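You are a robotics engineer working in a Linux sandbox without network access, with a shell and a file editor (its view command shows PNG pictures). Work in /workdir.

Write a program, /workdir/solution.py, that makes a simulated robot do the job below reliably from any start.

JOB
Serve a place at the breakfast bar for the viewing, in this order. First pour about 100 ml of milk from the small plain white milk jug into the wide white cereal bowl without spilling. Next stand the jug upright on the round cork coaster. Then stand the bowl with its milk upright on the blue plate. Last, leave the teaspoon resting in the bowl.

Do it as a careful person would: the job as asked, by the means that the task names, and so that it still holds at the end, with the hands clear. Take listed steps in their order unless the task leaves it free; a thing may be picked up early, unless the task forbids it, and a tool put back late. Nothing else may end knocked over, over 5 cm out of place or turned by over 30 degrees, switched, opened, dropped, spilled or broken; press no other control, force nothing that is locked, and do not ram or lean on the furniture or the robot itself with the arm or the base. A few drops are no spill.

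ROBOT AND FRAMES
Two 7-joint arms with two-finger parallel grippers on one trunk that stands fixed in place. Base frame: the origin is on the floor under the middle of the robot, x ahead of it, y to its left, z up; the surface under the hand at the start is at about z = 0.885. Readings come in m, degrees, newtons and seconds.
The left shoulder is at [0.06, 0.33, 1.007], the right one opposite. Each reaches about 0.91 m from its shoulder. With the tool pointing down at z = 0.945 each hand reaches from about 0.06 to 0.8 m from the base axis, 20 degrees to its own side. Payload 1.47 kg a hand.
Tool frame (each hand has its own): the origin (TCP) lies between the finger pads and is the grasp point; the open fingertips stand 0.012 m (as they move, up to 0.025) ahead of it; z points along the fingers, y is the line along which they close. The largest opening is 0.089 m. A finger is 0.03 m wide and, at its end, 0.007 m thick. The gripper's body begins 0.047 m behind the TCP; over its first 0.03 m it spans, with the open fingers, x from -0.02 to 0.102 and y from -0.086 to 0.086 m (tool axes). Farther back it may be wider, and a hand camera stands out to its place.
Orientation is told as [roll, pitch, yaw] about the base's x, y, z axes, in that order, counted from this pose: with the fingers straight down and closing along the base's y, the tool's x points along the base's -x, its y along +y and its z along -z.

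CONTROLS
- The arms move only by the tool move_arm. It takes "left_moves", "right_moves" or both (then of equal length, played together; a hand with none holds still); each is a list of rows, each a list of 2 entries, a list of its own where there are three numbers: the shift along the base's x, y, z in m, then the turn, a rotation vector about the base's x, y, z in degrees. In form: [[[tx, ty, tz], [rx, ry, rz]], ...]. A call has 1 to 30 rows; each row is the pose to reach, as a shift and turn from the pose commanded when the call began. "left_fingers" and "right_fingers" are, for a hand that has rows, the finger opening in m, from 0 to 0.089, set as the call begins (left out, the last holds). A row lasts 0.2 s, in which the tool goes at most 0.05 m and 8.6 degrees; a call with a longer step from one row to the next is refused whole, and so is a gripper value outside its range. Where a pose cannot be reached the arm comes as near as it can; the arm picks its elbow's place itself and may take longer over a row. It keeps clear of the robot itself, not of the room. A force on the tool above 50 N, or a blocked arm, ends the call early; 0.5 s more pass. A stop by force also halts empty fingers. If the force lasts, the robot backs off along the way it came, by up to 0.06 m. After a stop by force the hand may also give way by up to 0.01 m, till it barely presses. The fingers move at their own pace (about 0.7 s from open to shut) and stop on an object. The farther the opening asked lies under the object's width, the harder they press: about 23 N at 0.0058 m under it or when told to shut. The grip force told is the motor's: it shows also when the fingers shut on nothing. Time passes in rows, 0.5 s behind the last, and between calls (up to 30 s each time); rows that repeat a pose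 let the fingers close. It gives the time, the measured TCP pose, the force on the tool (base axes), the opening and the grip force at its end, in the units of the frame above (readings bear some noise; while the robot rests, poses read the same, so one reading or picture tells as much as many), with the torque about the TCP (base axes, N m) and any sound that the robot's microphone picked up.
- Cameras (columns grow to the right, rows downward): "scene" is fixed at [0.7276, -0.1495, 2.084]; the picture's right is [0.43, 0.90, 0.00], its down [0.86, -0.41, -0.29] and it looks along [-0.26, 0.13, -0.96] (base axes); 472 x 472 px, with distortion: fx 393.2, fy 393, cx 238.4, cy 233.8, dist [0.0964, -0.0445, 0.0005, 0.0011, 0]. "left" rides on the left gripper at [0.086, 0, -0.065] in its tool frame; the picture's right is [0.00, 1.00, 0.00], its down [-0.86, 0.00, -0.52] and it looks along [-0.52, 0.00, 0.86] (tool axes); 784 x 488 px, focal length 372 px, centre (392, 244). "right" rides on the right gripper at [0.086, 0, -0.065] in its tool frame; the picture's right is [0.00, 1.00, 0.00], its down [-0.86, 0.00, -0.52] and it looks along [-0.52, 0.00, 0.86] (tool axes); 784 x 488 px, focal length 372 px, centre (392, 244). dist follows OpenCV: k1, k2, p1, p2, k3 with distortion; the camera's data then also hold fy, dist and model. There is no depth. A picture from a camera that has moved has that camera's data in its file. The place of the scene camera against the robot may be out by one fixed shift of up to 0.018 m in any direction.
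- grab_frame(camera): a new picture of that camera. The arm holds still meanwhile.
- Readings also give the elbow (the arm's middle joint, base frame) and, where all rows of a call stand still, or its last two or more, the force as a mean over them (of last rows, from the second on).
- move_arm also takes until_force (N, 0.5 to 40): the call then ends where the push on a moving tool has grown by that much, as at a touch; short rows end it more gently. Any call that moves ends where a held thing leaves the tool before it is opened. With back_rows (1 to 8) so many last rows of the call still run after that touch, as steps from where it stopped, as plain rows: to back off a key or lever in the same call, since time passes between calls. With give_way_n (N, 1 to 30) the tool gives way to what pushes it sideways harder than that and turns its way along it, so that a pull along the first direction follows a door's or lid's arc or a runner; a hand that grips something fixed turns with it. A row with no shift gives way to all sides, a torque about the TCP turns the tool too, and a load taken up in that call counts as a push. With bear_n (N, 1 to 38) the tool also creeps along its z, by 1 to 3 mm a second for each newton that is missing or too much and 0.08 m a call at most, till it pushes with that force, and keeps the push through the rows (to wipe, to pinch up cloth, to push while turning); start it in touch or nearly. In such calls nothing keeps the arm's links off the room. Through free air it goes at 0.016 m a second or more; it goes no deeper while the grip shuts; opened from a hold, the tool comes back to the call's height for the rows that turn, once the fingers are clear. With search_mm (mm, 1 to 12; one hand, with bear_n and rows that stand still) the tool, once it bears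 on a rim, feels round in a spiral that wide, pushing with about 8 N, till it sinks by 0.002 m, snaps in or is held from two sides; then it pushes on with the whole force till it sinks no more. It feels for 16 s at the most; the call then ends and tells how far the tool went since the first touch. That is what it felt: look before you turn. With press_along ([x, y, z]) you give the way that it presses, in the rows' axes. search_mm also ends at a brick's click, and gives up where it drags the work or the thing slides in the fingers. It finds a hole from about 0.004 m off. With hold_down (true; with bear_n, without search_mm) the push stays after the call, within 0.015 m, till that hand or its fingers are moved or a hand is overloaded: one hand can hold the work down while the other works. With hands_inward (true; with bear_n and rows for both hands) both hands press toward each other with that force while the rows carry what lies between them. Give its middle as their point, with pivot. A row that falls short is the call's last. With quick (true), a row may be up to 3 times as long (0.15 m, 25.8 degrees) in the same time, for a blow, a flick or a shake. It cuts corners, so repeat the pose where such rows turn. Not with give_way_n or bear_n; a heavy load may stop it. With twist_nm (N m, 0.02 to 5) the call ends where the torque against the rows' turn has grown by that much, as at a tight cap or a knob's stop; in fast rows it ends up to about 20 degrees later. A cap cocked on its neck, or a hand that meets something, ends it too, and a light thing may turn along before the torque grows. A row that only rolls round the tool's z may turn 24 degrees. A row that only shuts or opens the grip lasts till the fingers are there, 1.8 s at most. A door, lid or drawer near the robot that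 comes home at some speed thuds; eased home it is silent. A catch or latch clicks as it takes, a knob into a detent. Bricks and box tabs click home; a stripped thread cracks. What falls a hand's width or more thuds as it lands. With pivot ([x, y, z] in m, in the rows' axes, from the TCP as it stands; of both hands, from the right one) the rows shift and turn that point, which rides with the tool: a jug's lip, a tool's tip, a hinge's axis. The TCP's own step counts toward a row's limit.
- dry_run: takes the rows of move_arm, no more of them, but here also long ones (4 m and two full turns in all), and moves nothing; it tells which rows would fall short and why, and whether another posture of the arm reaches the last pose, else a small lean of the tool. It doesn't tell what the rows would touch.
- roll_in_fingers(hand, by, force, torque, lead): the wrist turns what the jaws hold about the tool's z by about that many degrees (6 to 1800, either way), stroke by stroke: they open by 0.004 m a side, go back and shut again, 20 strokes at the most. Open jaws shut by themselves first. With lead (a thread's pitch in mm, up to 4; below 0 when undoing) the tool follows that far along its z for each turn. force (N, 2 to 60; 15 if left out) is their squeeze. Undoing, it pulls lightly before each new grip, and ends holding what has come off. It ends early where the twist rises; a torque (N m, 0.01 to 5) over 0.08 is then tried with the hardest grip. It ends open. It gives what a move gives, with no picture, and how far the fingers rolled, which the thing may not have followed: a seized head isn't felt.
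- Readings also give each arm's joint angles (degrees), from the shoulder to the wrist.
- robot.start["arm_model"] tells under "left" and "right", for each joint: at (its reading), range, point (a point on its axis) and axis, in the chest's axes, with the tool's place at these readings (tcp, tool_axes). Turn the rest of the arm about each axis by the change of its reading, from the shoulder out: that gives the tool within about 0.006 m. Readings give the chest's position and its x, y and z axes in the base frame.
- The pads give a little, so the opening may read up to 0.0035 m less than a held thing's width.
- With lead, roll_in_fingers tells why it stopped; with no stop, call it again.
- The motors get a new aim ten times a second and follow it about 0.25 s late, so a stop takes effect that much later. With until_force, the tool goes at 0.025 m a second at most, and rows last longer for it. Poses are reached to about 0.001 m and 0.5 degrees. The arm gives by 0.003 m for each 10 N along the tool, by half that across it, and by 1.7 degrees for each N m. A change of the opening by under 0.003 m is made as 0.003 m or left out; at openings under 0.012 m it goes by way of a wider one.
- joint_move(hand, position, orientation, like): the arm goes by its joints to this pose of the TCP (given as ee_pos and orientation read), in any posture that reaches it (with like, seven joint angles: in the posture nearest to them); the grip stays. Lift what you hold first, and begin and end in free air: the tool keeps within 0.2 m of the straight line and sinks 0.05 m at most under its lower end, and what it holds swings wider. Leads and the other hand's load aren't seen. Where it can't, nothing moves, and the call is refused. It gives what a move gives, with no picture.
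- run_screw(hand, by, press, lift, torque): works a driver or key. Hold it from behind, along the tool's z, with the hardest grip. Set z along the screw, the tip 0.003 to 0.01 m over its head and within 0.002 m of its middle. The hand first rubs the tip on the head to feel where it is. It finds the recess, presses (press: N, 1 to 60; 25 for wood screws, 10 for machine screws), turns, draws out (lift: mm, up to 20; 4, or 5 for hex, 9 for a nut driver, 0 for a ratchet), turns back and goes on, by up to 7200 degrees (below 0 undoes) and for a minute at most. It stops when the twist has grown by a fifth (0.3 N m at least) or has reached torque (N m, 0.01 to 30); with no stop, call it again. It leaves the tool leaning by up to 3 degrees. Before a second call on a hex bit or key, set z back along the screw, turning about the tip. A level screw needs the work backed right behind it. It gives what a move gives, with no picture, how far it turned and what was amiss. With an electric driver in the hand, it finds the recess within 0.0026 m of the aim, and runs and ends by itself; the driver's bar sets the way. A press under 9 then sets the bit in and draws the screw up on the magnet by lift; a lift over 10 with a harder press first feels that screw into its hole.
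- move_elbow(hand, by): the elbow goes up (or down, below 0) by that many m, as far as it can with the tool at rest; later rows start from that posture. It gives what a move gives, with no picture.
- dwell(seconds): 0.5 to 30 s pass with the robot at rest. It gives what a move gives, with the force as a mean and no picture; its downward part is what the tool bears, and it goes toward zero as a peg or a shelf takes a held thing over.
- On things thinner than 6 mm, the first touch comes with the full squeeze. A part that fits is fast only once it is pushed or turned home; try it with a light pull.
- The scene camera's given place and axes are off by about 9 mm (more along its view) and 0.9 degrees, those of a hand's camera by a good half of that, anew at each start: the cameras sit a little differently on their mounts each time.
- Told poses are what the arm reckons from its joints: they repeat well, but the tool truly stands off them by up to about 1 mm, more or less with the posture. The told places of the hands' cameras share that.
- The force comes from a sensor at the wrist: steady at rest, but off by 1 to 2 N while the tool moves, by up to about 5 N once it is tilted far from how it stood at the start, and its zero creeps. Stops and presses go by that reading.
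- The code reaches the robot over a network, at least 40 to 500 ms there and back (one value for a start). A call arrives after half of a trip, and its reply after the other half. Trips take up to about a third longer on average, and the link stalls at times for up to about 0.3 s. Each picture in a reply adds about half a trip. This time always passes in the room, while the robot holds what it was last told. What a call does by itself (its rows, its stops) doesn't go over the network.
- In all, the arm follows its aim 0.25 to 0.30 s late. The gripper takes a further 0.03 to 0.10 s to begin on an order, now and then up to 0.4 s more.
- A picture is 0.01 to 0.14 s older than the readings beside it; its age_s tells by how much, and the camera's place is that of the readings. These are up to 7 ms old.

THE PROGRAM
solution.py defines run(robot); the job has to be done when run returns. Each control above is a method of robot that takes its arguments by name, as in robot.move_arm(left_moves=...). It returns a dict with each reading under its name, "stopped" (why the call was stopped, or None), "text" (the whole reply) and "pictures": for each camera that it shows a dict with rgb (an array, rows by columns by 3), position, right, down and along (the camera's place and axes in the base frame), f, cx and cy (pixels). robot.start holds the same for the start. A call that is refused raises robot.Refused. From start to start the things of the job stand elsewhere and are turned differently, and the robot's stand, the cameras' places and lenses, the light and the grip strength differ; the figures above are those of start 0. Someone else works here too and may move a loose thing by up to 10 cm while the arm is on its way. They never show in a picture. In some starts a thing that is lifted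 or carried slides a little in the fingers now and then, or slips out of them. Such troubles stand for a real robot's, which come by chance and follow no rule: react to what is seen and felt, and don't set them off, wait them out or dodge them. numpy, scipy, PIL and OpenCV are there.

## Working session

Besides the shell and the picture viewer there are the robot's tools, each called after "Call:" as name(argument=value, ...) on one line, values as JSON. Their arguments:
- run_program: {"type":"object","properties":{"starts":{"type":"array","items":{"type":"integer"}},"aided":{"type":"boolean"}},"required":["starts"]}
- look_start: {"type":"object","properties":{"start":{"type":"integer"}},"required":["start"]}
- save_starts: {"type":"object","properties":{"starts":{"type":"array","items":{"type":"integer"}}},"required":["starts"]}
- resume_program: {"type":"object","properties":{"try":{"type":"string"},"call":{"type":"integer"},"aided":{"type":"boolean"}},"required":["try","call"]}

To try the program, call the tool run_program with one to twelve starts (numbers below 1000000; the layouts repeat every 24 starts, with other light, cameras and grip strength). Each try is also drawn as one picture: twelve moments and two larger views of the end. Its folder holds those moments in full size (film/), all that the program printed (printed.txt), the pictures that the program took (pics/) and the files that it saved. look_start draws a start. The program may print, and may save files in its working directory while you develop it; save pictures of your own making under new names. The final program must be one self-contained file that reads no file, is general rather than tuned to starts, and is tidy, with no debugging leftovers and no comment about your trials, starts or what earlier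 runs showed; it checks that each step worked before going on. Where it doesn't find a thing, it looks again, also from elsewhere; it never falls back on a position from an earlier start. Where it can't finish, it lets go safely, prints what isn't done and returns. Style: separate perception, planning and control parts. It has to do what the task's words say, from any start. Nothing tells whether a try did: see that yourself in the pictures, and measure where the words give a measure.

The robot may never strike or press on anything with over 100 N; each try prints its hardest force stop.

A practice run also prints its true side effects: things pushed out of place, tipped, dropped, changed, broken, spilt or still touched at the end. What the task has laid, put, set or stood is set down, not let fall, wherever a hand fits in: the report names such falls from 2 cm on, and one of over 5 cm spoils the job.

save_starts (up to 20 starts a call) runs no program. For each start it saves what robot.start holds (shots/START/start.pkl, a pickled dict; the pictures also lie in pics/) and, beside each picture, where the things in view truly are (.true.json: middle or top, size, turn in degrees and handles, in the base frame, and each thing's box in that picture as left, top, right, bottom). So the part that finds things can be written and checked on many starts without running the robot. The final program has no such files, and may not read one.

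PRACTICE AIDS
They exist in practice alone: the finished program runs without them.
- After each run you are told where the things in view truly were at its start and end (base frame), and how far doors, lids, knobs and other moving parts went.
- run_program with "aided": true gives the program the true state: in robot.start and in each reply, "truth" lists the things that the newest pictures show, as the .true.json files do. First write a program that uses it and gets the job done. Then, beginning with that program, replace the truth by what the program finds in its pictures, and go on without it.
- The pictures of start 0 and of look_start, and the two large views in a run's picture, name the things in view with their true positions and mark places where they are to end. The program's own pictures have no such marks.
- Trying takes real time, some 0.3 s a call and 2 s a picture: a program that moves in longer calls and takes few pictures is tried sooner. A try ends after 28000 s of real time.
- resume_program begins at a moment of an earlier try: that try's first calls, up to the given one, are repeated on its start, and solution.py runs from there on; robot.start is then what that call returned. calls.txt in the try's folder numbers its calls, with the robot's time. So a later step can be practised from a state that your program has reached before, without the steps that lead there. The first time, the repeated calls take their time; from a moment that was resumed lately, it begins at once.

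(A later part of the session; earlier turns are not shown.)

```bash
cd /workdir/dev; cat p0_head.py p1_view.py
```

```text
"""Serve a place at the breakfast bar.

Pour 100 ml of milk from the jug into the bowl, stand the jug on the coaster,
stand the bowl on the blue plate and leave the teaspoon resting in the bowl.

Parts: geometry, shapes, perception, planning, control, the job.
Lengths are in metres, angles in degrees; a pose is a 4 x 4 matrix.
"""
import copy
import itertools
from collections import namedtuple

import cv2
import numpy as np
from scipy.spatial.transform import Rotation

# =============================================================================
# Geometry
# =============================================================================

TOOL_DOWN = np.diag([-1.0, 1.0, -1.0])  # tool axes at orientation [0, 0, 0]
inv = np.linalg.inv


def pose_of(position=(0, 0, 0), axes=None):
    pose = np.eye(4)
    pose[:3, 3] = position
    if axes is not None:
        pose[:3, :3] = axes
    return pose


def shift(x=0.0, y=0.0, z=0.0):
    return pose_of((x, y, z))


def turn(axis, angle):
    return pose_of(axes=Rotation.from_euler(axis, angle, degrees=True).as_matrix())


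def about_z(angles):
    return Rotation.from_rotvec(np.outer(angles, (0, 0, 1)), degrees=True)


def standing(xy, height, heading=0.0):
    """Pose of an upright thing whose foot is at this place."""
    return shift(xy[0], xy[1], height) @ turn("z", heading)


def aimed(heading, pitch):
    """Tool pointing along a heading and pitched down, its camera on top."""
    return turn("z", heading) @ turn("y", pitch) @ pose_of(axes=[[0, 0, 1], [0, -1, 0], [1, 0, 0]])


def moved(pose, points):
    """Points (n, 3) carried by one pose or by a stack of poses."""
    return points @ np.swapaxes(pose[..., :3, :3], -1, -2) + pose[..., None, :3, 3]


def wrapped(angle):
    return (angle + 180.0) % 360.0 - 180.0


def bearing(vector):
    return np.degrees(np.arctan2(vector[..., 1], vector[..., 0]))


def heading_of(pose):
    return bearing(pose[..., :3, 0])


def tilt_of(pose):
    return np.degrees(np.arccos(np.clip(pose[2, 2], -1, 1)))


def upright(pose, height):
    """A pose that is pitched about its own y, set upright at a height."""
    return standing(pose[:2, 3], height, bearing(pose[:3, 1]) - 90)


def apart(a, b):
    """Level distance between two poses."""
    return np.linalg.norm(a[:2, 3] - b[:2, 3])


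def turned_by(a, b):
    return np.degrees(Rotation.from_matrix(a[:3, :3] @ b[:3, :3].T).magnitude())


def ring(radius, height, count):
    angle = np.linspace(-np.pi, np.pi, count, endpoint=False)
    return np.c_[radius * np.cos(angle), radius * np.sin(angle), np.full(count, height)]


def box(xs, ys, zs):
    return np.array([(x, y, z) for x in xs for y in ys for z in zs], float)


# =============================================================================
# Shapes
#
# A thing's frame has its origin in the middle of its foot, with z up.  The
# jug's x points to its spout, the spoon's x from its handle to its head.
# =============================================================================

BAR = 0.885  # height of the bar top
WORKPLACE, WORKPLACE_HALF = (0.6, 0.15), 0.75  # the square about all that the arms reach on it
ROBOT_FRONT = 0.27  # nearer than this, the robot's own body shows beside the bar
CLUTTER_HEIGHT = 0.14  # taken for other things on the bar

JUG_HEIGHT, JUG_RIM, JUG_WALL, JUG_SPOUT = 0.1, 0.0303, 0.0028, 0.0078
JUG_HANDLE = np.array([(-0.040, 0.0868), (-0.046, 0.0875), (-0.054, 0.0862), (-0.062, 0.082),
                       (-0.0676, 0.075), (-0.0706, 0.0655), (-0.070, 0.0577)])  # its middle: x, z
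JUG_HANDLE_RADIUS, JUG_HANDLE_BREADTH = 0.0041, (0, 0.0017, 0)
JUG_TILTS = (20, 30, 40, 50, 60, 70, 75, 80, 90, 95)
JUG_HOLDS = (215, 201, 180, 146, 96, 45, 25, 10, 0, -20)  # ml that stay in it at these tilts
BOWL_LEVELS = (0.008, 0.011, 0.017, 0.023, 0.028, 0.036, 0.05)
BOWL_RADII = (0.029, 0.0345, 0.0415, 0.047, 0.051, 0.0565, 0.064)  # inside, at these levels
BOWL_HOLDS = (0, 8, 31, 62, 94, 156, 291)  # ml up to these levels
BOWL_HEIGHT, BOWL_RIM, BOWL_WALL = 0.068, 0.0743, 0.002
COASTER_HEIGHT, COASTER_RIM = 0.006, 0.05
PLATE_HEIGHT, PLATE_RIM, PLATE_WELL = 0.0225, 0.0922, 0.013  # it lies on a larger plate
MAT_RIM = 0.17  # the place mat under the plates
SPOON_HEIGHT = 0.008

# Edges to look for: points on a line, its direction there, how far to its right
# the edge shows (for a rounded rim or handle), by which vector a flattened handle
# is broader than that, and the sign of the change in brightness from left to
# right (0 where that isn't known).  The right of a ring is its outside.
Outline = namedtuple("Outline", "points tangents sides breadths signs")


def outline(points, side=0.0, sign=0, breadth=(0.0, 0.0, 0.0)):
    step, count = np.gradient(points, axis=0), len(points)
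    return Outline(points, step / np.linalg.norm(step, axis=1, keepdims=True),
                   np.full(count, side), np.tile(breadth, (count, 1)), np.full(count, sign))


def joined(*outlines):
    return Outline(*(np.concatenate(parts) for parts in zip(*outlines)))


def carried(pose, shape):
    return shape._replace(points=moved(pose, shape.points), tangents=shape.tangents @ pose[:3, :3].T,
                          breadths=shape.breadths @ pose[:3, :3].T)


def jug_rim(inset, count):
    angle = np.linspace(-180, 180, count, endpoint=False)
    radius = JUG_RIM - inset + JUG_SPOUT * np.exp(-np.abs(angle / 21) ** 1.7)
    return ring(radius, JUG_HEIGHT - 0.0006, count)


def jug_outline():
    along = np.linspace(0, len(JUG_HANDLE) - 1, 14)
    x, z = (np.interp(along, np.arange(len(JUG_HANDLE)), column) for column in JUG_HANDLE.T)
    return joined(outline(jug_rim(JUG_WALL, 72), sign=1),
                  *(outline(np.c_[x, 0 * x, z], side * JUG_HANDLE_RADIUS, breadth=JUG_HANDLE_BREADTH)
                    for side in (-1, 1)))


def bowl_outline():
    rim = ring(BOWL_RIM - BOWL_WALL / 2, BOWL_HEIGHT - 0.0005, 120)
    return joined(outline(rim, -BOWL_WALL, 1), outline(rim[::2], BOWL_WALL / 2))


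def spoon_outline():
    x = np.linspace(-0.066, 0.018, 28)
    stem = np.c_[x, 0 * x, np.interp(x, (-0.04, -0.01, 0.018), (0.0052, 0.01, 0.0128))]
    width = np.interp(x, (-0.06, 0.015), (0.0036, 0.0013))
    end = ring(0.0036, 0.0052, 12)[3:10] * (-1, 1, 1) - (0.065, 0, 0)
    head = ring(1, SPOON_HEIGHT, 32)[2:-1] * (0.0226, 0.0141, 1) + (0.0464, 0, 0)
    return joined(outline(stem, width), outline(stem, -width), outline(end), outline(head))


def finger_outline():
    """Edges of the fully open fingers as the hand's camera sees them, in the tool frame."""
    edges = [np.linspace(start, end, 12) / 1000 for start, end in (
        ((10.6, 44.4, 10.8), (-11.8, 44.5, 10.8)), ((-15.5, 45.0, 7.0), (-15.6, 45.0, -12.5)),
        ((14.6, 50.3, 10.8), (14.5, 47.3, 10.8)), ((14.5, 51.8, 1.1), (14.5, 51.7, 8.9)),
        ((14.6, 53.0, -16.5), (14.6, 53.0, -7.4)))]
    return joined(*(outline(edge * (1, side, 1), sign=side) for edge in edges for side in (1, -1)))


JUG_OUTLINE, BOWL_OUTLINE = jug_outline(), bowl_outline()
SPOON_OUTLINE = spoon_outline()
COASTER_OUTLINE = outline(ring(COASTER_RIM, COASTER_HEIGHT, 72), sign=-1)
PLATE_OUTLINE = outline(ring(PLATE_RIM, PLATE_HEIGHT, 120), sign=1)
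FINGER_OUTLINE = finger_outline()

# The things as upright posts, each x, radius and top in the thing's frame.
POSTS = {"jug": [(0.003, 0.038, JUG_HEIGHT), (-0.05, 0.022, 0.091)],
         "bowl": [(0, BOWL_RIM, BOWL_HEIGHT)],
         "coaster": [(0, COASTER_RIM, COASTER_HEIGHT)],
         "plate": [(0, 0.125, 0.028), (0, MAT_RIM, 0.003)],
         "spoon": [(x, 0.025, 0.014) for x in (-0.047, 0, 0.047)]}
LOAD_RADIUS = 0.075  # nothing that is carried is wider

# The gripper's body and its camera as balls, each x, y, z and radius in the tool frame.
HAND_BALLS = np.array([(0, 0.06, -0.065, 0.028), (0, -0.06, -0.065, 0.028), (0, 0, -0.085, 0.04),
                       (0.095, 0, -0.085, 0.025), (-0.045, 0, -0.1, 0.022),
                       (0, 0, -0.15, 0.045), (0, 0, -0.22, 0.05)])
OPEN = 0.089  # widest opening of the fingers
CAMERA, SIGHT = (0.086, 0, -0.065), (-0.44, 0, 0.9)  # its place, and a line from there past the fingers
ARM_RADIUS = 0.06
MAST = (-0.09, 0.0, 0.04, 2.0)  # x, y, radius, top
OWN_COLUMN, PARKED_ARM = (0.07, 1.09), (0.11, 1.45)  # radius and top about a shoulder


# Points whose hull covers a thing.
HULLS = {"jug": np.r_[jug_rim(-0.001, 36), ring(0.036, 0.038, 24), ring(0.027, 0, 24)],
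         "bowl": np.r_[ring(0.077, BOWL_HEIGHT, 36), ring(0.068, 0.038, 36), ring(0.045, 0.008, 24)],
         "spoon": box((-0.075, 0.07), (-0.008, 0.008), (0, 0.014))}


def finger_hulls(gap):
    """Points whose hulls cover the two fingers, in the tool frame."""
    tip = np.interp(gap, (0, 0.057, 0.089), (0.025, 0.022, 0.012))
    finger = np.r_[box((-0.016, 0.016), (gap / 2, gap / 2 + 0.009), (tip,)),
                   box((-0.017, 0.017), (gap / 2, gap / 2 + 0.016), (tip - 0.025,)),
                   box((-0.019, 0.019), (gap / 2, gap / 2 + 0.035), (tip - 0.055,))]
    return finger, finger * (1, -1, 1)


# =============================================================================
# Perception
# =============================================================================

Sighting = namedtuple("Sighting", "pose score")
SEARCH = 0.14  # how far from its last place a thing is looked for
FAINT = 0.006  # slope, a pixel, of an edge that only just shows


class View:
    """A picture together with the place of the camera that took it."""

    def __init__(self, picture, correction=np.eye(4)):
        told = pose_of(picture["position"],
                       np.c_[picture["right"], picture["down"], picture["along"]])
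        self.camera = told @ correction
        self.focal = np.array([picture["f"], picture.get("fy", picture["f"])])
        self.centre = np.array([picture["cx"], picture["cy"]]) - 0.5
        self.distortion = picture.get("dist")
        rgb = cv2.GaussianBlur(picture["rgb"].astype(np.float32), (0, 0), 0.8)
        grey = rgb.mean(axis=2)
        white = np.median(rgb[grey >= np.percentile(grey, 60)], axis=0)
        logs = np.log(rgb / white.astype(np.float32) + 0.05)
        self.light = logs.mean(axis=2)  # log of the brightness: near 0 on the bar
        self.warmth = logs[..., 0] - logs[..., 2]  # red against blue: near 0 on white
        self.clear = np.ones(grey.shape, np.uint8)  # 0 where something hides the bar

    def pixels(self, points):
        local = (points - self.camera[:3, 3]) @ self.camera[:3, :3]
        flat = np.clip(local[..., :2] / np.maximum(local[..., 2:], 1e-3), -3, 3)
        if self.distortion is not None:
            k1, k2, p1, p2, k3 = self.distortion
            x, y = flat[..., 0], flat[..., 1]
            r = np.minimum(x * x + y * y, 1.5)
            gain = 1 + k1 * r + k2 * r ** 2 + k3 * r ** 3
            flat = np.stack([x * gain + 2 * p1 * x * y + p2 * (r + 2 * x * x),
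                             y * gain + p1 * (r + 2 * y * y) + 2 * p2 * x * y], -1)
        return flat * self.focal + self.centre

    def hide(self, points, margin=6):
        """Leave out of every search what the hull of these points covers."""
        hull = cv2.convexHull(np.round(self.pixels(points)).astype(np.int32))
        cv2.fillConvexPoly(self.clear, hull, 0)
        cv2.polylines(self.clear, [hull], True, 0, 2 * margin)

    def sample(self, image, pixels):
        pixels = pixels.astype(np.float32)
        return cv2.remap(image, pixels[..., 0], pixels[..., 1], cv2.INTER_LINEAR,
                         borderMode=cv2.BORDER_REPLICATE)

    def shows(self, pixels):
        pixels = pixels.astype(np.float32)
        return cv2.remap(self.clear, pixels[..., 0], pixels[..., 1], cv2.INTER_NEAREST) > 0

    def grain(self, points):
        """Length that one pixel covers at each point."""
        return np.maximum((points - self.camera[:3, 3]) @ self.camera[:3, 2], 0.05) / self.focal[0]

    def coarsened(self, point, grain=0.0007):
        """This view with pixels that cover no less than a given length at a point."""
        scale = self.grain(point) / grain
        if scale > 0.9:
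            return self
        view = copy.copy(self)
        view.light, view.warmth = (
            cv2.resize(cv2.GaussianBlur(image, (0, 0), 0.7 / scale), None, fx=scale, fy=scale)
            for image in (self.light, self.warmth))
        view.clear = cv2.resize(self.clear, None, fx=scale, fy=scale, interpolation=cv2.INTER_NEAREST)
        view.focal, view.centre = self.focal * scale, (self.centre + 0.5) * scale - 0.5
        return view


class Plan:
    """A view redrawn from above on a level plane: rows run along y, columns along x."""

    def __init__(self, view, centre, half, height, cell):
        steps = np.arange(-round(half / cell), round(half / cell) + 1) * cell
        xy = np.stack(np.meshgrid(steps + centre[0], steps + centre[1]), -1)
        points = np.dstack([xy, np.full(xy.shape[:2], height)])
        pixels = view.pixels(points)
        seen = view.shows(pixels)
        x, y, width, depth = cv2.boundingRect(seen.astype(np.uint8))
        part = np.s_[y:y + max(depth, 1), x:x + max(width, 1)]
        self.view, self.cell, self.xy, self.pixels = view, cell, xy[part], pixels[part]
        self.seen = seen[part].astype(np.float32)
        self.blur = 0.5 * cell / np.median(view.grain(points[part]))
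        self.light, self.warmth = self.drawn(view.light), self.drawn(view.warmth)

    def drawn(self, image):
        image = cv2.GaussianBlur(image, (0, 0), self.blur) if self.blur > 0.7 else image
        return self.view.sample(image, self.pixels)

    def offsets(self, reach):
        steps = np.arange(-round(reach / self.cell), round(reach / self.cell) + 1) * self.cell
        return np.meshgrid(steps, steps)

    def mean_under(self, image, kernel, least=0.35):
        """Mean of the image under a kernel at each place; NaN where too little is seen."""
        kernel = kernel.astype(np.float32) / kernel.sum()
        share = correlate(self.seen, kernel)
        total = correlate(image * self.seen, kernel)
        return np.where(share > least, total / np.maximum(share, 1e-3), np.nan)

    def band(self, inner, outer):
        distance = np.hypot(*self.offsets(outer))
        return (distance >= inner) & (distance <= outer)

    def roundness(self, image, radius, sign=0):
        """How well edges, faint or strong, lie along a circle about each place.

        With a sign, only edges count where the image rises (1) or falls (-1) outward.
        """
        gx, gy = slopes(image - cv2.GaussianBlur(image, (0, 0), 3))
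        size = np.sqrt(gx * gx + gy * gy + 0.01 ** 2)
        gx, gy = gx * self.seen / size, gy * self.seen / size
        x, y = self.offsets(radius + 3 * self.cell)
        kernel = np.exp(-0.5 * ((np.hypot(x, y) - radius) / (0.8 * self.cell)) ** 2)
        kernel /= kernel.sum()
        angle = np.arctan2(y, x)
        if sign:
            gx, gy = sign * gx, sign * gy
        else:
            gx, gy, angle = gx * gx - gy * gy, 2 * gx * gy, 2 * angle
        total = correlate(gx, kernel * np.cos(angle)) + correlate(gy, kernel * np.sin(angle))
        return total / np.maximum(correlate(self.seen, kernel), 0.6)

    def peaks(self, score, count, spacing):
        """Places of the highest scores, as (row, column)."""
        score = np.nan_to_num(score, nan=-np.inf)
        found = []
        while len(found) < count and score.max() > -np.inf:
            index = np.unravel_index(score.argmax(), score.shape)
            found.append(index)
            score = np.where(np.linalg.norm(self.xy - self.xy[index], axis=2) < spacing,
                             -np.inf, score)
        return found


def slopes(image):
    return [cv2.Sobel(image, cv2.CV_32F, *order) / 8 for order in ((1, 0), (0, 1))]


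def correlate(image, kernel):
    return cv2.filter2D(image.astype(np.float32), -1, kernel.astype(np.float32),
                        borderType=cv2.BORDER_CONSTANT)


def projected(view, shape, pose):
    """Pixels of an outline at one pose or at many, and the directions along and across it."""
    points = moved(pose, shape.points)
    at = view.pixels(points)
    along = view.pixels(moved(pose, shape.points + 1e-4 * shape.tangents)) - at
    along /= np.linalg.norm(along, axis=-1, keepdims=True) + 1e-12
    across = np.stack([-along[..., 1], along[..., 0]], -1)
    broader = np.abs(((view.pixels(moved(pose, shape.points + shape.breadths)) - at) * across).sum(axis=-1))
    aside = shape.sides / view.grain(points) + np.sign(shape.sides) * broader
    return at + across * aside[..., None], along, across


def edge_profiles(view, image, shape, pose, offsets):
    """At offsets in pixels across each point of an outline: the image's slope, how surely
    that is an edge that runs along the outline, and whether the view shows the place."""
    at, along, across = (part[..., None, :] for part in projected(view, shape, pose))
    probes = at + offsets[:, None] * across
    rows = (-1, len(shape.points) * len(offsets), 2)
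    patch = np.array([[view.sample(image, (probes + a * along + b * across).reshape(rows))
                       for b in (-0.75, 0.75)] for a in (-1.5, 0.0, 1.5)]).reshape((3, 2) + probes.shape[:-1])
    slope, slant = (patch[:, 1] - patch[:, 0]).mean(axis=0) / 1.5, (patch[2] - patch[0]).mean(axis=0) / 3
    slope = np.where(shape.signs[:, None] == 0, np.abs(slope), slope * shape.signs[:, None])
    sure = (np.maximum(slope, 0) ** 2 - 2 * slant ** 2) / (slope ** 2 + 2 * slant ** 2 + FAINT ** 2)
    return slope, sure, view.shows(probes.reshape(rows)).reshape(slope.shape)


def edge_score(view, image, shape, poses, slack=(0.0,), least=0.6):
    """Share of an outline that lies on edges; less where under the least share of it shows."""
    _, sure, seen = edge_profiles(view, image, shape, poses, np.array(slack))
    seen = seen.all(axis=-1)
    return (sure.max(axis=-1) * seen).sum(axis=-1) / np.maximum(seen.sum(axis=-1), least * len(shape.points))


def nudged(pose, step):
    return pose @ pose_of(step[:3], Rotation.from_rotvec(step[3:], degrees=True).as_matrix())


def fit_outline(view, image, shape, pose, play, spans, least=0.6):
    """Pull an outline onto the edges of an image.

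    play tells how far the pose may be off, along and about its own axes; spans
    are the distances in pixels over which each round looks for edges.
    """
    play = np.asarray(play, float)
    state = np.zeros(6)  # in units of play
    for span in spans:
        offsets = np.linspace(-span, span, 4 * int(np.ceil(span)) + 1)
        now = nudged(pose, state * play)
        slope, sure, seen = edge_profiles(view, image, shape, now, offsets)
        sure = np.maximum(sure, 0) * seen
        best = (slope * sure * np.exp(-0.5 * (offsets / span) ** 2))[:, 1:-1].argmax(axis=1) + 1
        rows = np.arange(len(best))
        low, top, high = (slope[rows, best + i] for i in (-1, 0, 1))
        bend = np.minimum(low - 2 * top + high, -1e-6)
        miss = offsets[best] + np.clip((low - high) / (2 * bend), -1, 1) * (offsets[1] - offsets[0])
        at, _, across = projected(view, shape, now)
        trials = np.array([nudged(pose, (state + 1e-3 * unit) * play) for unit in np.eye(6)])
        rates = ((projected(view, shape, trials)[0] - at) * across).sum(axis=2).T / 1e-3
        step = np.zeros(6)
        for scale in (span, span / 2, span / 3, span / 3):
            weight = sure[rows, best] / (1 + ((miss - rates @ step) / scale) ** 2) ** 2
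            step = np.linalg.solve(rates.T * weight @ rates + np.eye(6), rates.T * weight @ miss - state)
        state += step
    pose = nudged(pose, state * play)
    return Sighting(pose, edge_score(view, image, shape, pose, (-0.6, 0.6), least))
```

```bash
cd /workdir/dev; cat p3_plan.py
```

```text
# =============================================================================
# Planning
# =============================================================================

REGRASP = 3.0  # cost of setting a thing down and taking it anew
BARRED = 100.0  # cost of what an arm can't or mustn't do
LIFT = 0.02  # how far a load is kept above the things that it passes over
MARGIN = 0.03  # and how far to the side of what it passes by
FAR_LOOK, NEAR_LOOK = 0.13, 0.06  # distances, along the tool, of the looks before a grasp
VIEW_HEIGHT, VIEW_PITCH = BAR + 0.27, 32.0  # of the camera and of the hand, to look while it holds the jug
LEAST_PITCH = 11.0  # a flatter hand would touch the bar

# A manner of holding: the opening to come and go with, the least and the greatest
# gap of the fingers on the thing, and how high it is carried over the bare bar.
Style = namedtuple("Style", "opening gaps lift")
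BY_HANDLE, BY_NECK = Style(0.03, (0.008, 0.022), 0.025), Style(OPEN, (0.052, 0.07), 0.008)
BY_RIM, BY_STEM = Style(0.04, (0.003, 0.022), 0.02), Style(0.03, (0.002, 0.014), 0.015)
# A way to hold a thing: the tool's pose in the thing's frame, the joint angles at
# the first look and with the thing in the hand, and what it costs to get there.
Hold = namedtuple("Hold", "hand style grip entry joints cost")
# What a thing is taken for: series of poses to choose one from, what each costs, the styles
# that will do, a point to look at first, and an aim to go on to in the same hold.
Aim = namedtuple("Aim", "goals costs styles target afterwards", defaults=(None, None))
Handling = namedtuple("Handling", "cost hold goal stopover", defaults=(None, None, None))


class Chain:
    """Kinematics of one arm, for stacks of poses."""

    # Postures to start from: the tool down, so with the elbow to either side, and the wrist bent up.
    SEEDS = np.radians([[0, 0, 0, 90, 0, 90, 0], [-40, 0, 40, 90, 0, 90, 0],
                        [40, 0, -40, 90, 0, 90, 0], [0, 30, 0, 115, 0, -37, 0]])
    SCALE = np.array([1, 0.008, 1, 0.004, 0.004, 0.004])  # makes lengths of the coordinates

    def __init__(self, start, hand):
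        model = start["arm_model"][hand]
        chest = pose_of(start["chest position"], np.transpose(start["chest axes"]))
        axes = np.array(model["axis"]) @ chest[:3, :3].T
        self.axes = axes / np.linalg.norm(axes, axis=1, keepdims=True)
        self.points = moved(chest, np.array(model["point"]))
        self.shoulder = self.points[0]
        self.zero, self.limits = np.radians(model["at"]), np.radians(model["range"]).T
        self.tool = chest @ pose_of(
            model["tcp"], Rotation.from_matrix(np.transpose(model["tool_axes"])).as_matrix())
        self.twists = np.zeros((7, 4, 4))
        self.twists[:, :3, :3] = np.cross(np.eye(3), self.axes[:, None])
        self.twists[:, :3, 3] = np.cross(self.points, self.axes)

    def forward(self, joints):
        """Tool poses, and a point on each joint's axis and that axis."""
        frame = np.tile(np.eye(4), (len(joints), 1, 1))
        points, axes = [], []
        for angle, twist, point, axis in zip((joints - self.zero).T[..., None, None],
                                             self.twists, self.points, self.axes):
            points.append(frame[:, :3, :3] @ point + frame[:, :3, 3])
            axes.append(frame[:, :3, :3] @ axis)
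            frame = frame @ (np.eye(4) + np.sin(angle) * twist + (1 - np.cos(angle)) * (twist @ twist))
        return frame @ self.tool, np.stack(points, 1), np.stack(axes, 1)

    def solve(self, poses, joints, rounds):
        """Joint angles brought nearer to the poses by the least turns, as the arm itself does it."""
        for _ in range(rounds):
            tool, points, axes = self.forward(joints)
            spin = np.cross(tool[:, :3, :3], poses[:, :3, :3], axis=1).sum(axis=2) / 2
            error = np.c_[poses[:, :3, 3] - tool[:, :3, 3], 0.3 * spin]
            rates = np.concatenate([np.cross(axes, tool[:, None, :3, 3] - points), 0.3 * axes], 2)
            damped = np.swapaxes(rates, 1, 2) @ rates + 2e-4 * np.eye(6)
            step = (rates @ np.linalg.solve(damped, error[..., None]))[..., 0]
            step *= 0.4 / np.maximum(np.abs(step).max(axis=1, keepdims=True), 0.4)
            joints = np.clip(joints + step, *self.limits)
        return joints

    def coordinates(self, poses):
        """Poses as radius, bearing and height about the shoulder, then twist and lean.

        Along a straight line in these the arm swings round its shoulder, and a
        thing that is held upright at both ends stays upright.
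        """
        offset = poses[:, :3, 3] - self.shoulder
        rotation = Rotation.from_matrix(poses[:, :3, :3] @ aimed(0, 90)[:3, :3].T)
        quaternion = rotation.as_quat()
        heading = 2 * bearing(quaternion[:, [3, 2]])
        lean = (about_z(-heading) * rotation).as_rotvec(degrees=True)
        return np.c_[np.hypot(*offset[:, :2].T), bearing(offset), offset[:, 2],
                     wrapped(heading - bearing(offset)), lean[:, :2]]

    def poses_at(self, coordinates):
        radius, around, height, twist = coordinates[:, :4].T
        lean = Rotation.from_rotvec(np.c_[coordinates[:, 4:], 0 * radius], degrees=True)
        poses = np.tile(np.eye(4), (len(radius), 1, 1))
        poses[:, :3, :3] = (about_z(around + twist) * lean).as_matrix() @ aimed(0, 90)[:3, :3]
        poses[:, :3, 3] = self.shoulder + about_z(around).apply(np.c_[radius, 0 * radius, height])
        return poses

    def arc(self, *poses):
        """The way through some poses, as a function of shares from 0 to 1."""
        marks = self.coordinates(np.array(poses))
        at = np.r_[0, np.cumsum(np.linalg.norm(np.diff(marks, axis=0) * self.SCALE, axis=1) + 1e-9)]
        return lambda shares: self.poses_at(
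            np.transpose([np.interp(shares * at[-1], at, column) for column in marks.T]))

    def steps(self, joints, poses):
        """The arm's way from each posture to each pose: step by step, its poses and joint angles."""
        first, last = self.coordinates(self.forward(joints)[0]), self.coordinates(poses)
        count = int(np.linalg.norm((last - first) * self.SCALE, axis=1).max() / 0.06) + 1
        for share in np.linspace(0, 1, count + 1)[1:]:
            poses = self.poses_at(first + share * (last - first))
            joints = self.solve(poses, joints, 2 if share < 1 else 4)
            yield poses, joints

    def postures(self, poses, seed=SEEDS[0]):
        """Joint angles in which the arm comes to each pose from a posture that faces it."""
        joints = np.tile(seed, (len(poses), 1))
        joints[:, 0] += np.radians(self.coordinates(poses)[:, 1]) * self.axes[0, 2]
        return list(self.steps(joints, poses))[-1][1]
```

```bash
cd /workdir/dev; cat p4_plan.py
```

```text
def ramp(value, easy, hard):
    """0 where a value is easy, rising to 1 where it is hard, and on beyond that."""
    return np.maximum((value - easy) / (hard - easy), 0)


def clearance(balls, radii, posts):
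    """Least distance of balls (n, k, 3) from upright posts, given as x, y, radius, top."""
    least = np.full(len(balls), np.inf)
    for x, y, radius, top in posts:
        level = np.maximum(np.hypot(balls[..., 0] - x, balls[..., 1] - y) - radius, 0)
        least = np.minimum(least, (np.hypot(level, np.maximum(balls[..., 2] - top, 0)) - radii).min(axis=1))
    return least


def roof(places, radius, posts):
    """Height of the highest post within a radius of each place; 0 where there is none."""
    near = np.linalg.norm(places[..., None, :2] - posts[:, :2], axis=-1) < posts[:, 2] + radius
    return (near * posts[:, 3]).max(axis=-1, initial=0)


def spread(places, count):
    """A few of the places, far from each other."""
    if len(places) <= count:
        return places
    chosen = [places[np.linalg.norm(places - places.mean(axis=0), axis=1).argmin()]]
    while len(chosen) < count:
        chosen.append(places[np.linalg.norm(places[:, None] - chosen, axis=2).min(axis=1).argmax()])
    return np.array(chosen)


class Layout:
    """What is known of the bar: the job's things, other things, and where it is bare."""

    def __init__(self, poses, clutter, bare):
        self.poses, self.clutter, self.bare = poses, clutter, bare
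        self.among = cv2.convexHull(np.array([pose[:2, 3] for pose in poses.values()], np.float32))

    def posts(self, without):
        return np.array([(*moved(pose, np.array([[x, 0, 0]]))[0, :2], radius, pose[2, 3] + top)
                         for name, pose in self.poses.items() if name != without
                         for x, radius, top in POSTS[name]])

    def all_posts(self, without):
        return np.r_[self.posts(without), self.clutter]

    def beyond(self, places):
        """How far places lie outside the part that is surely on the bar: that among the job's things."""
        return np.array([max(-cv2.pointPolygonTest(self.among, tuple(place), True), 0) for place in places])

    def free_places(self, name):
        """Bare places for a thing."""
        free = roof(self.bare, LOAD_RADIUS + 0.01, self.all_posts(name)) == 0
        return self.bare[free & (self.beyond(self.bare) == 0)]

    def stopovers(self, name, here):
        """The aim to stand a thing on the bare bar: as near as it can be, or else farther off."""
        places = self.free_places(name)
        distances = np.linalg.norm(places - here[:2, 3], axis=1)
        places = [*places[np.argsort(distances)[:1]], *spread(places[distances < 0.2], 5), *spread(places, 5)]
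        if here[2, 3] < BAR + 0.003:
            places.append(here[:2, 3])
        stops = np.array([standing(place, BAR, heading) for place in places for heading in range(0, 360, 15)])
        efforts = np.array([6 * apart(stop, here) + turned_by(stop, here) / 120 for stop in stops])
        return Aim(stops.reshape(-1, 1, 4, 4), efforts, (BY_HANDLE, BY_NECK, BY_RIM, BY_STEM))


class Reach:
    """Judges the postures and the ways of one arm."""

    def __init__(self, chain, other_shoulder):
        self.chain = chain
        self.robot = [MAST, (*chain.shoulder[:2], *OWN_COLUMN), (*other_shoulder[:2], *PARKED_ARM)]
        self.shunned = []

    def shun(self, pose, cost):
        """Make a tool pose dearer that the arm has failed to get to."""
        self.shunned.append((pose, cost))

    def strain(self, poses, joints, posts=(), clutter=()):
        """How awkward it is to take each tool pose with each posture."""
        tools, points, axes = self.chain.forward(joints)
        wrist, (low, high) = points[:, 4], self.chain.limits
        forearm = wrist[:, None] + np.array([[0], [0.1], [0.2], [0.3]]) * axes[:, None, 4]
        balls = np.concatenate([moved(poses, HAND_BALLS[:, :3]), forearm, points[:, 3:4]], 1)
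        radii = np.r_[HAND_BALLS[:, 3], [ARM_RADIUS] * 5]
        needs = np.array([ramp(np.linalg.norm((tools - poses) * (0.2, 0.2, 0.2, 1), axis=(1, 2)), 0.002, 0.004),
                          ramp(np.degrees(np.minimum(joints - low, high - joints)).min(axis=1), 30, 4),
                          ramp(np.linalg.norm(wrist - self.chain.shoulder, axis=1), 0.58, 0.647),
                          ramp(clearance(balls, radii, self.robot), 0.06, 0.005),
                          ramp(clearance(balls, radii, [(0, 0, 2, BAR), *posts]), 0.03, 0.003)])
        cost = 2.5 * (np.minimum(needs, 2) ** 3).sum(axis=0) + BARRED * (needs.max(axis=0) >= 1)
        cost += ramp(clearance(balls, radii, clutter), 0.02, -0.01) ** 2 + (joints[:, 2::2] ** 2).sum(axis=1) / 12
        for pose, extra in self.shunned:
            cost += extra * (np.linalg.norm((poses - pose) * (1, 1, 1, 12), axis=(1, 2)) < 0.5)
        return cost

    def course(self, joints, series, posts=(), clutter=()):
        """The cost of going from each posture through each series of tool poses, and the
        postures at these poses.  Things count at the poses, not on the way between them."""
        joints = np.array(np.broadcast_to(joints, (len(series), 7)))
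        worst, travel, postures = np.zeros(len(series)), np.zeros(len(series)), []
        for poses in np.swapaxes(series, 0, 1):
            live = np.flatnonzero(worst < BARRED)
            if len(live):
                for between, after in self.chain.steps(joints[live], poses[live]):
                    travel[live] += np.linalg.norm(after - joints[live], axis=1)
                    worst[live], joints[live] = np.maximum(worst[live], self.strain(between, after)), after
                worst[live] = np.maximum(worst[live], self.strain(poses[live], joints[live], posts, clutter))
            postures.append(joints.copy())
        return worst + 0.15 * travel, np.stack(postures, 1)

    def raised(self, pose, joints, height):
        """A tool pose lifted to a height and drawn toward the shoulder as far as that needs; and its posture."""
        pulls = np.array([0, 0.015, 0.03, 0.06, 0.1, 0.15, 0.2, -0.05, -0.1])
        coordinates = np.repeat(self.chain.coordinates(pose[None]), len(pulls), 0)
        coordinates[:, 0] -= pulls
        coordinates[:, 2] += max(height - pose[2, 3], 0)
        poses = self.chain.poses_at(coordinates)
        ends = list(self.chain.steps(np.tile(joints, (len(pulls), 1)), poses))[-1][1]
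        best = (self.strain(poses, ends) + 20 * np.abs(pulls)).argmin()
        return poses[best], ends[best]

    def overlook(self, pose, height):
        """A tool pose at a height from which the hand's camera looks down on a thing."""
        heading = bearing(pose[:3, 3] - self.chain.shoulder)
        tool = standing(pose[:2, 3], height, heading) @ shift(-0.05) @ aimed(0, 54)
        return self.raised(tool, self.chain.postures(tool[None])[0], height)[0]

    def low_way(self, name, layout, hold, start, goal, onward):
        """Tool poses that take a load to a goal, round or just over the things between,
        and leave the arm in a posture to go on through further poses."""
        shares, posts = np.linspace(0, 1, 33), layout.all_posts(name)
        direct, bulge = self.chain.arc(start, goal)(shares), np.sin(np.pi * shares) ** 0.8
        bows = [(0, 0, height) for height in (0, 0.06, 0.12)]
        bows += [bow for size in (0.05, 0.1, 0.16, 0.23) for bow in ring(size, 0, 8)]
        ways, costs = np.repeat(direct[None], len(bows), 0), []
        for way, bow in zip(ways, bows):
            way[:, :2, 3] += np.outer(bulge, bow[:2])
            load, balls = way @ inv(hold.grip), moved(way, HAND_BALLS[:, :3])
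            floor = np.max([roof((load @ shift(x))[:, :3, 3], radius + MARGIN, posts)
                            for x, radius, _ in POSTS[name]], axis=0)
            for_load = np.maximum(floor + LIFT, BAR + hold.style.lift) - load[:, 2, 3]
            for_hand = roof(balls, ARM_RADIUS, posts) + HAND_BALLS[:, 3] + 0.01 - balls[..., 2]
            heights = np.maximum(way[:, 2, 3] + np.maximum(for_load, for_hand.max(axis=1)),
                                 direct[:, 2, 3].min() + bulge * bow[2])
            heights[[0, -1]] = np.maximum(heights, direct[:, 2, 3])[[0, -1]]
            steps = np.linalg.norm(np.diff(way[:, :2, 3], axis=0, prepend=way[:1, :2, 3]), axis=1)
            along = np.cumsum(steps)
            way[:, 2, 3] = (heights - np.abs(along[:, None] - along)).max(axis=1)
            drop = (way @ inv(hold.grip))[:, 2, 3] - BAR
            costs.append(steps @ (1 + (drop / LIFT) ** 2 + 10 * layout.beyond(load[:, :2, 3])))
        obstacles = layout.posts(name), layout.clutter
        strain, postures = self.course(hold.joints, ways[:, 2::2], *obstacles)
        costs += strain + self.course(postures[:, -1], np.tile([goal, *onward], (len(ways), 1, 1, 1)), *obstacles)[0]
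        return [*ways[costs.argmin()], goal]


class Planner:
    """Chooses the arm, the grip and the goal for a thing, by running through what the arm would do."""

    def __init__(self, reaches, layout, kind):
        self.reaches, self.layout, self.kind = reaches, layout, kind
        self.obstacles = layout.posts(kind.name), layout.clutter

    def holds(self, pose, styles, count):
        """For each arm, the easiest few holds in which it can take the thing at a pose."""
        grips = [grip for grip in self.kind.grips if grip[0] in styles]
        grasps = pose @ np.array([grip for _, grip, _ in grips])
        series = np.stack([grasps @ shift(z=-FAR_LOOK), grasps], 1)
        found = []
        for hand, reach in self.reaches.items():
            entries = np.concatenate([reach.chain.postures(series[:, 0], seed) for seed in Chain.SEEDS])
            costs, postures = reach.course(entries, np.concatenate([series] * len(Chain.SEEDS)), *self.obstacles)
            holds = [Hold(hand, style, grip, *both, cost + dislike)
                     for (style, grip, dislike), both, cost in zip(itertools.cycle(grips), postures, costs)]
            found += sorted((hold for hold in holds if hold.cost < BARRED), key=lambda hold: hold.cost)[:count]
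        return found

    def costs(self, holds, aim):
        """The whole cost of each hold (rows) with each goal of an aim (columns)."""
        costs = np.full((len(holds), len(aim.goals)), BARRED)
        arrivals = np.zeros((*costs.shape, 7))
        for hand, reach in self.reaches.items():
            rows = [row for row, hold in enumerate(holds) if hold.hand == hand and hold.style in aim.styles]
            if rows:
                series = np.concatenate([aim.goals @ holds[row].grip for row in rows])
                if aim.target is not None:
                    series = np.hstack([viewing(series[:, :1], aim.target), series])
                joints = np.repeat([holds[row].joints for row in rows], len(aim.goals), 0)
                course, postures = reach.course(joints, series, *self.obstacles)
                costs[rows] = course.reshape(len(rows), -1) + aim.costs + [[holds[row].cost] for row in rows]
                arrivals[rows] = postures[:, 0].reshape(len(rows), -1, 7)
        if aim.afterwards and holds:
            rows, columns = np.unravel_index(np.argsort(costs, axis=None)[:12], costs.shape)
            onward = [holds[row]._replace(joints=joints, cost=0.0) for row, joints in zip(rows, arrivals[rows, columns])]
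            later = np.full(costs.shape, 3 * REGRASP)
            later[rows, columns] = np.minimum(self.costs(onward, aim.afterwards).min(axis=1), 3 * REGRASP)
            costs += later
        return costs

    def direct(self, holds, aim):
        """The cheapest of some holds that goes straight to a goal."""
        costs = self.costs(holds, aim)
        if costs.min(initial=BARRED) >= BARRED:
            return Handling(BARRED)
        row, column = np.unravel_index(costs.argmin(), costs.shape)
        return Handling(costs.min(), holds[row], goal=aim.goals[column])

    def prospects(self, stops, aim):
        """A guess at the cost of taking the thing anew at each stop and going on to the aim."""
        least = np.full(len(stops), BARRED)
        for (hand, reach), (style, grip, dislike) in itertools.product(self.reaches.items(), self.kind.grips):
            if style in aim.styles:
                poses = np.r_[stops, aim.goals[:, -1]] @ grip
                strain = reach.strain(poses, reach.chain.postures(poses), *self.obstacles)
                least = np.minimum(least, strain[:len(stops)] + strain[len(stops):].min() + dislike)
        return least

    def handling(self, aim, here, held=None):
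        """The hold to take the thing with, and either its goal or where to set it down for a new hold."""
        best = self.direct([held] if held else self.holds(here, aim.styles, 16), aim)
        if best.cost > (4 if aim.afterwards else 2.5) * REGRASP:
            stopovers = self.layout.stopovers(self.kind.name, here)
            stops, holds = stopovers.goals[:, 0], [held] if held else self.holds(here, stopovers.styles, 16)
            costs = self.costs(holds, stopovers) + REGRASP
            guesses = costs.min(axis=0, initial=BARRED) + self.prospects(stops, aim)
            for stop in np.argsort(guesses)[:8]:
                if guesses[stop] < best.cost:
                    cost = costs[:, stop].min() + self.direct(self.holds(stops[stop], aim.styles, 4), aim).cost
                    if cost < best.cost:
                        best = Handling(cost, holds[costs[:, stop].argmin()], stopover=stops[stop])
        return best


def is_near(pose, other):
    return apart(pose, other) < 0.015 and abs(wrapped(heading_of(pose) - heading_of(other))) < 12


def parking_pose(chain):
    side = np.sign(chain.shoulder[1])
    return shift(*chain.shoulder + (0.02, 0.35 * side, 0.24)) @ aimed(90 * side, 80)


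def survey_poses(chain, side_step):
    """Poses from which a hand looks down on the far and on the near part of its half of the bar."""
    side = np.sign(chain.shoulder[1])
    return [shift(0.6, 0.18 * side + side_step / 2, BAR + 0.43) @ aimed(0, 54),
            shift(0.32, 0.3 * side + side_step, BAR + 0.44) @ aimed(0, 69)]


def pitched(poses, least):
    """Tool poses that point down by some least angle, turned for that about a level axis through the origin."""
    along = poses[..., :3, 2].reshape(-1, 3)
    level = np.cross((0, 0, 1), along) / np.hypot(along[:, :1], along[:, 1:2])
    more = np.maximum(np.radians(least) + np.arcsin(along[:, 2:]), 0)
    turned = poses.copy()
    turned[..., :3, :] = Rotation.from_rotvec(level * more).as_matrix().reshape(poses[..., :3, :3].shape) @ poses[..., :3, :]
    return turned


def viewing(tools, point):
    """Tool poses, pitched and shifted so that the hand's camera sees a point past the fingers and the jug."""
    tools = pitched(tools, VIEW_PITCH)
    sight = tools[..., :3, :3] @ SIGHT
    camera = point + sight * (VIEW_HEIGHT - point[2]) / sight[..., 2:]
    tools[..., :3, 3] = camera - tools[..., :3, :3] @ CAMERA
    return tools


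def jug_grips():
    """From the side, one finger through the handle, on which the jug stays if the grip gives.

    Where no arm reaches that, the jug is first turned or fetched by its neck.
    """
    grips = [(BY_HANDLE, shift(-0.0665, 0, 0.062) @ aimed(side, pitch) @ shift(z=-0.004), cost)
             for side in (90, -90) for pitch, cost in ((18, 0.0), (24, 0.6), (12, 0.3))]
    for side, skew in box((0, 180), (0, 20, -20, 40, -40), [0])[:, :2]:
        for pitch, cost in ((43, 0.5), (33, 1.0), (20, 2.0)):
            grip = turn("z", side + skew) @ shift(-0.009, 0, 0.099) @ aimed(0, pitch)
            grips.append((BY_NECK, grip, cost + (skew / 30) ** 2))
    return grips


def bowl_grips():
    """A pinch on the rim, along the wall."""
    return [(BY_RIM, turn("z", side) @ shift(0.0735, 0, 0.0615) @ turn("y", 20) @ aimed(facing, 90), 0.0)
            for side in range(0, 360, 20) for facing in (-90, 90)]


def spoon_grips():
    """Across the handle from above, leaning where the reach needs it."""
    grips = []
    for facing, along, across in box((180, 0), (0, -15, 15, -30, 30), (0, -14, 14, -26, 26)):
        tool = turn("y", along) @ turn("x", across) @ aimed(facing, 90)
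        lowest = np.abs(tool[2, :2]) @ (0.015, 0.022)  # from the fingertips' middle to their corner
        cost = (along / 25) ** 2 + (across / 14) ** 2 + 0.5 * (facing == 0)
        grips.append((BY_STEM, shift(-0.02, 0, lowest) @ tool @ shift(z=-0.0245), cost))
    return grips


def pouring(bowl, heading, tilt):
    """Pose of the jug at a tilt, its lip as low over the bowl as its belly lets it be."""
    behind, height = (np.interp(tilt, (0, 30, 55, 90), values)
                      for values in ((0.05, 0.035, 0.022, 0.02), (0.125, 0.1, 0.058, 0.04)))
    return (standing(bowl[:2, 3], bowl[2, 3] + BOWL_HEIGHT + height, heading) @ shift(-behind)
            @ turn("y", tilt) @ shift(-0.036, 0, -JUG_HEIGHT))


def tilt_for(rest):
    """The tilt at which so many ml stay in the jug."""
    return np.interp(-rest, np.negative(JUG_HOLDS), JUG_TILTS)


def standing_goals(base, height, slack):
    """Poses just over and on the middle of a base and, at a cost, a little off it."""
    offsets = np.r_[[[0, 0, 0]], ring(slack, 0, 4)] if slack else np.zeros((1, 3))
    goals = np.array([standing(base[:2, 3] + offset[:2], base[2, 3] + height, heading)
                      for offset in offsets for heading in range(0, 360, 15)])
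    return np.stack([shift(z=LIFT) @ goals, goals], 1), np.repeat(2.0 * offsets.any(axis=1), 24)


def aim_to_pour(layout):
    bowl = layout.poses["bowl"]
    goals = np.array([[pouring(bowl, heading, tilt) for tilt in (0, 30, 60, 90)] for heading in range(0, 360, 15)])
    return Aim(goals, np.zeros(len(goals)), [BY_HANDLE], bowl[:3, 3] + (0, 0, 0.03), aim_at_coaster(layout))


def aim_at_coaster(layout):
    coaster = layout.poses["coaster"]
    return Aim(*standing_goals(coaster, COASTER_HEIGHT, 0.012), [BY_HANDLE], coaster[:3, 3])


def aim_at_plate(layout):
    return Aim(*standing_goals(layout.poses["plate"], PLATE_WELL, 0), [BY_RIM])


def aim_into_bowl(layout):
    """The spoon level over the bowl, then with its head on the bowl's floor and its handle just over the rim."""
    bowl = layout.poses["bowl"]
    heads = np.array([standing(bowl[:2, 3], bowl[2, 3], heading) for heading in range(0, 360, 15)])
    resting = heads @ shift(0, 0, 0.016) @ turn("y", 38) @ shift(-0.046)
    above = heads @ shift(-0.03, 0, BOWL_HEIGHT + 0.05)
    return Aim(np.stack([above, resting], 1), np.zeros(len(heads)), [BY_STEM])
```

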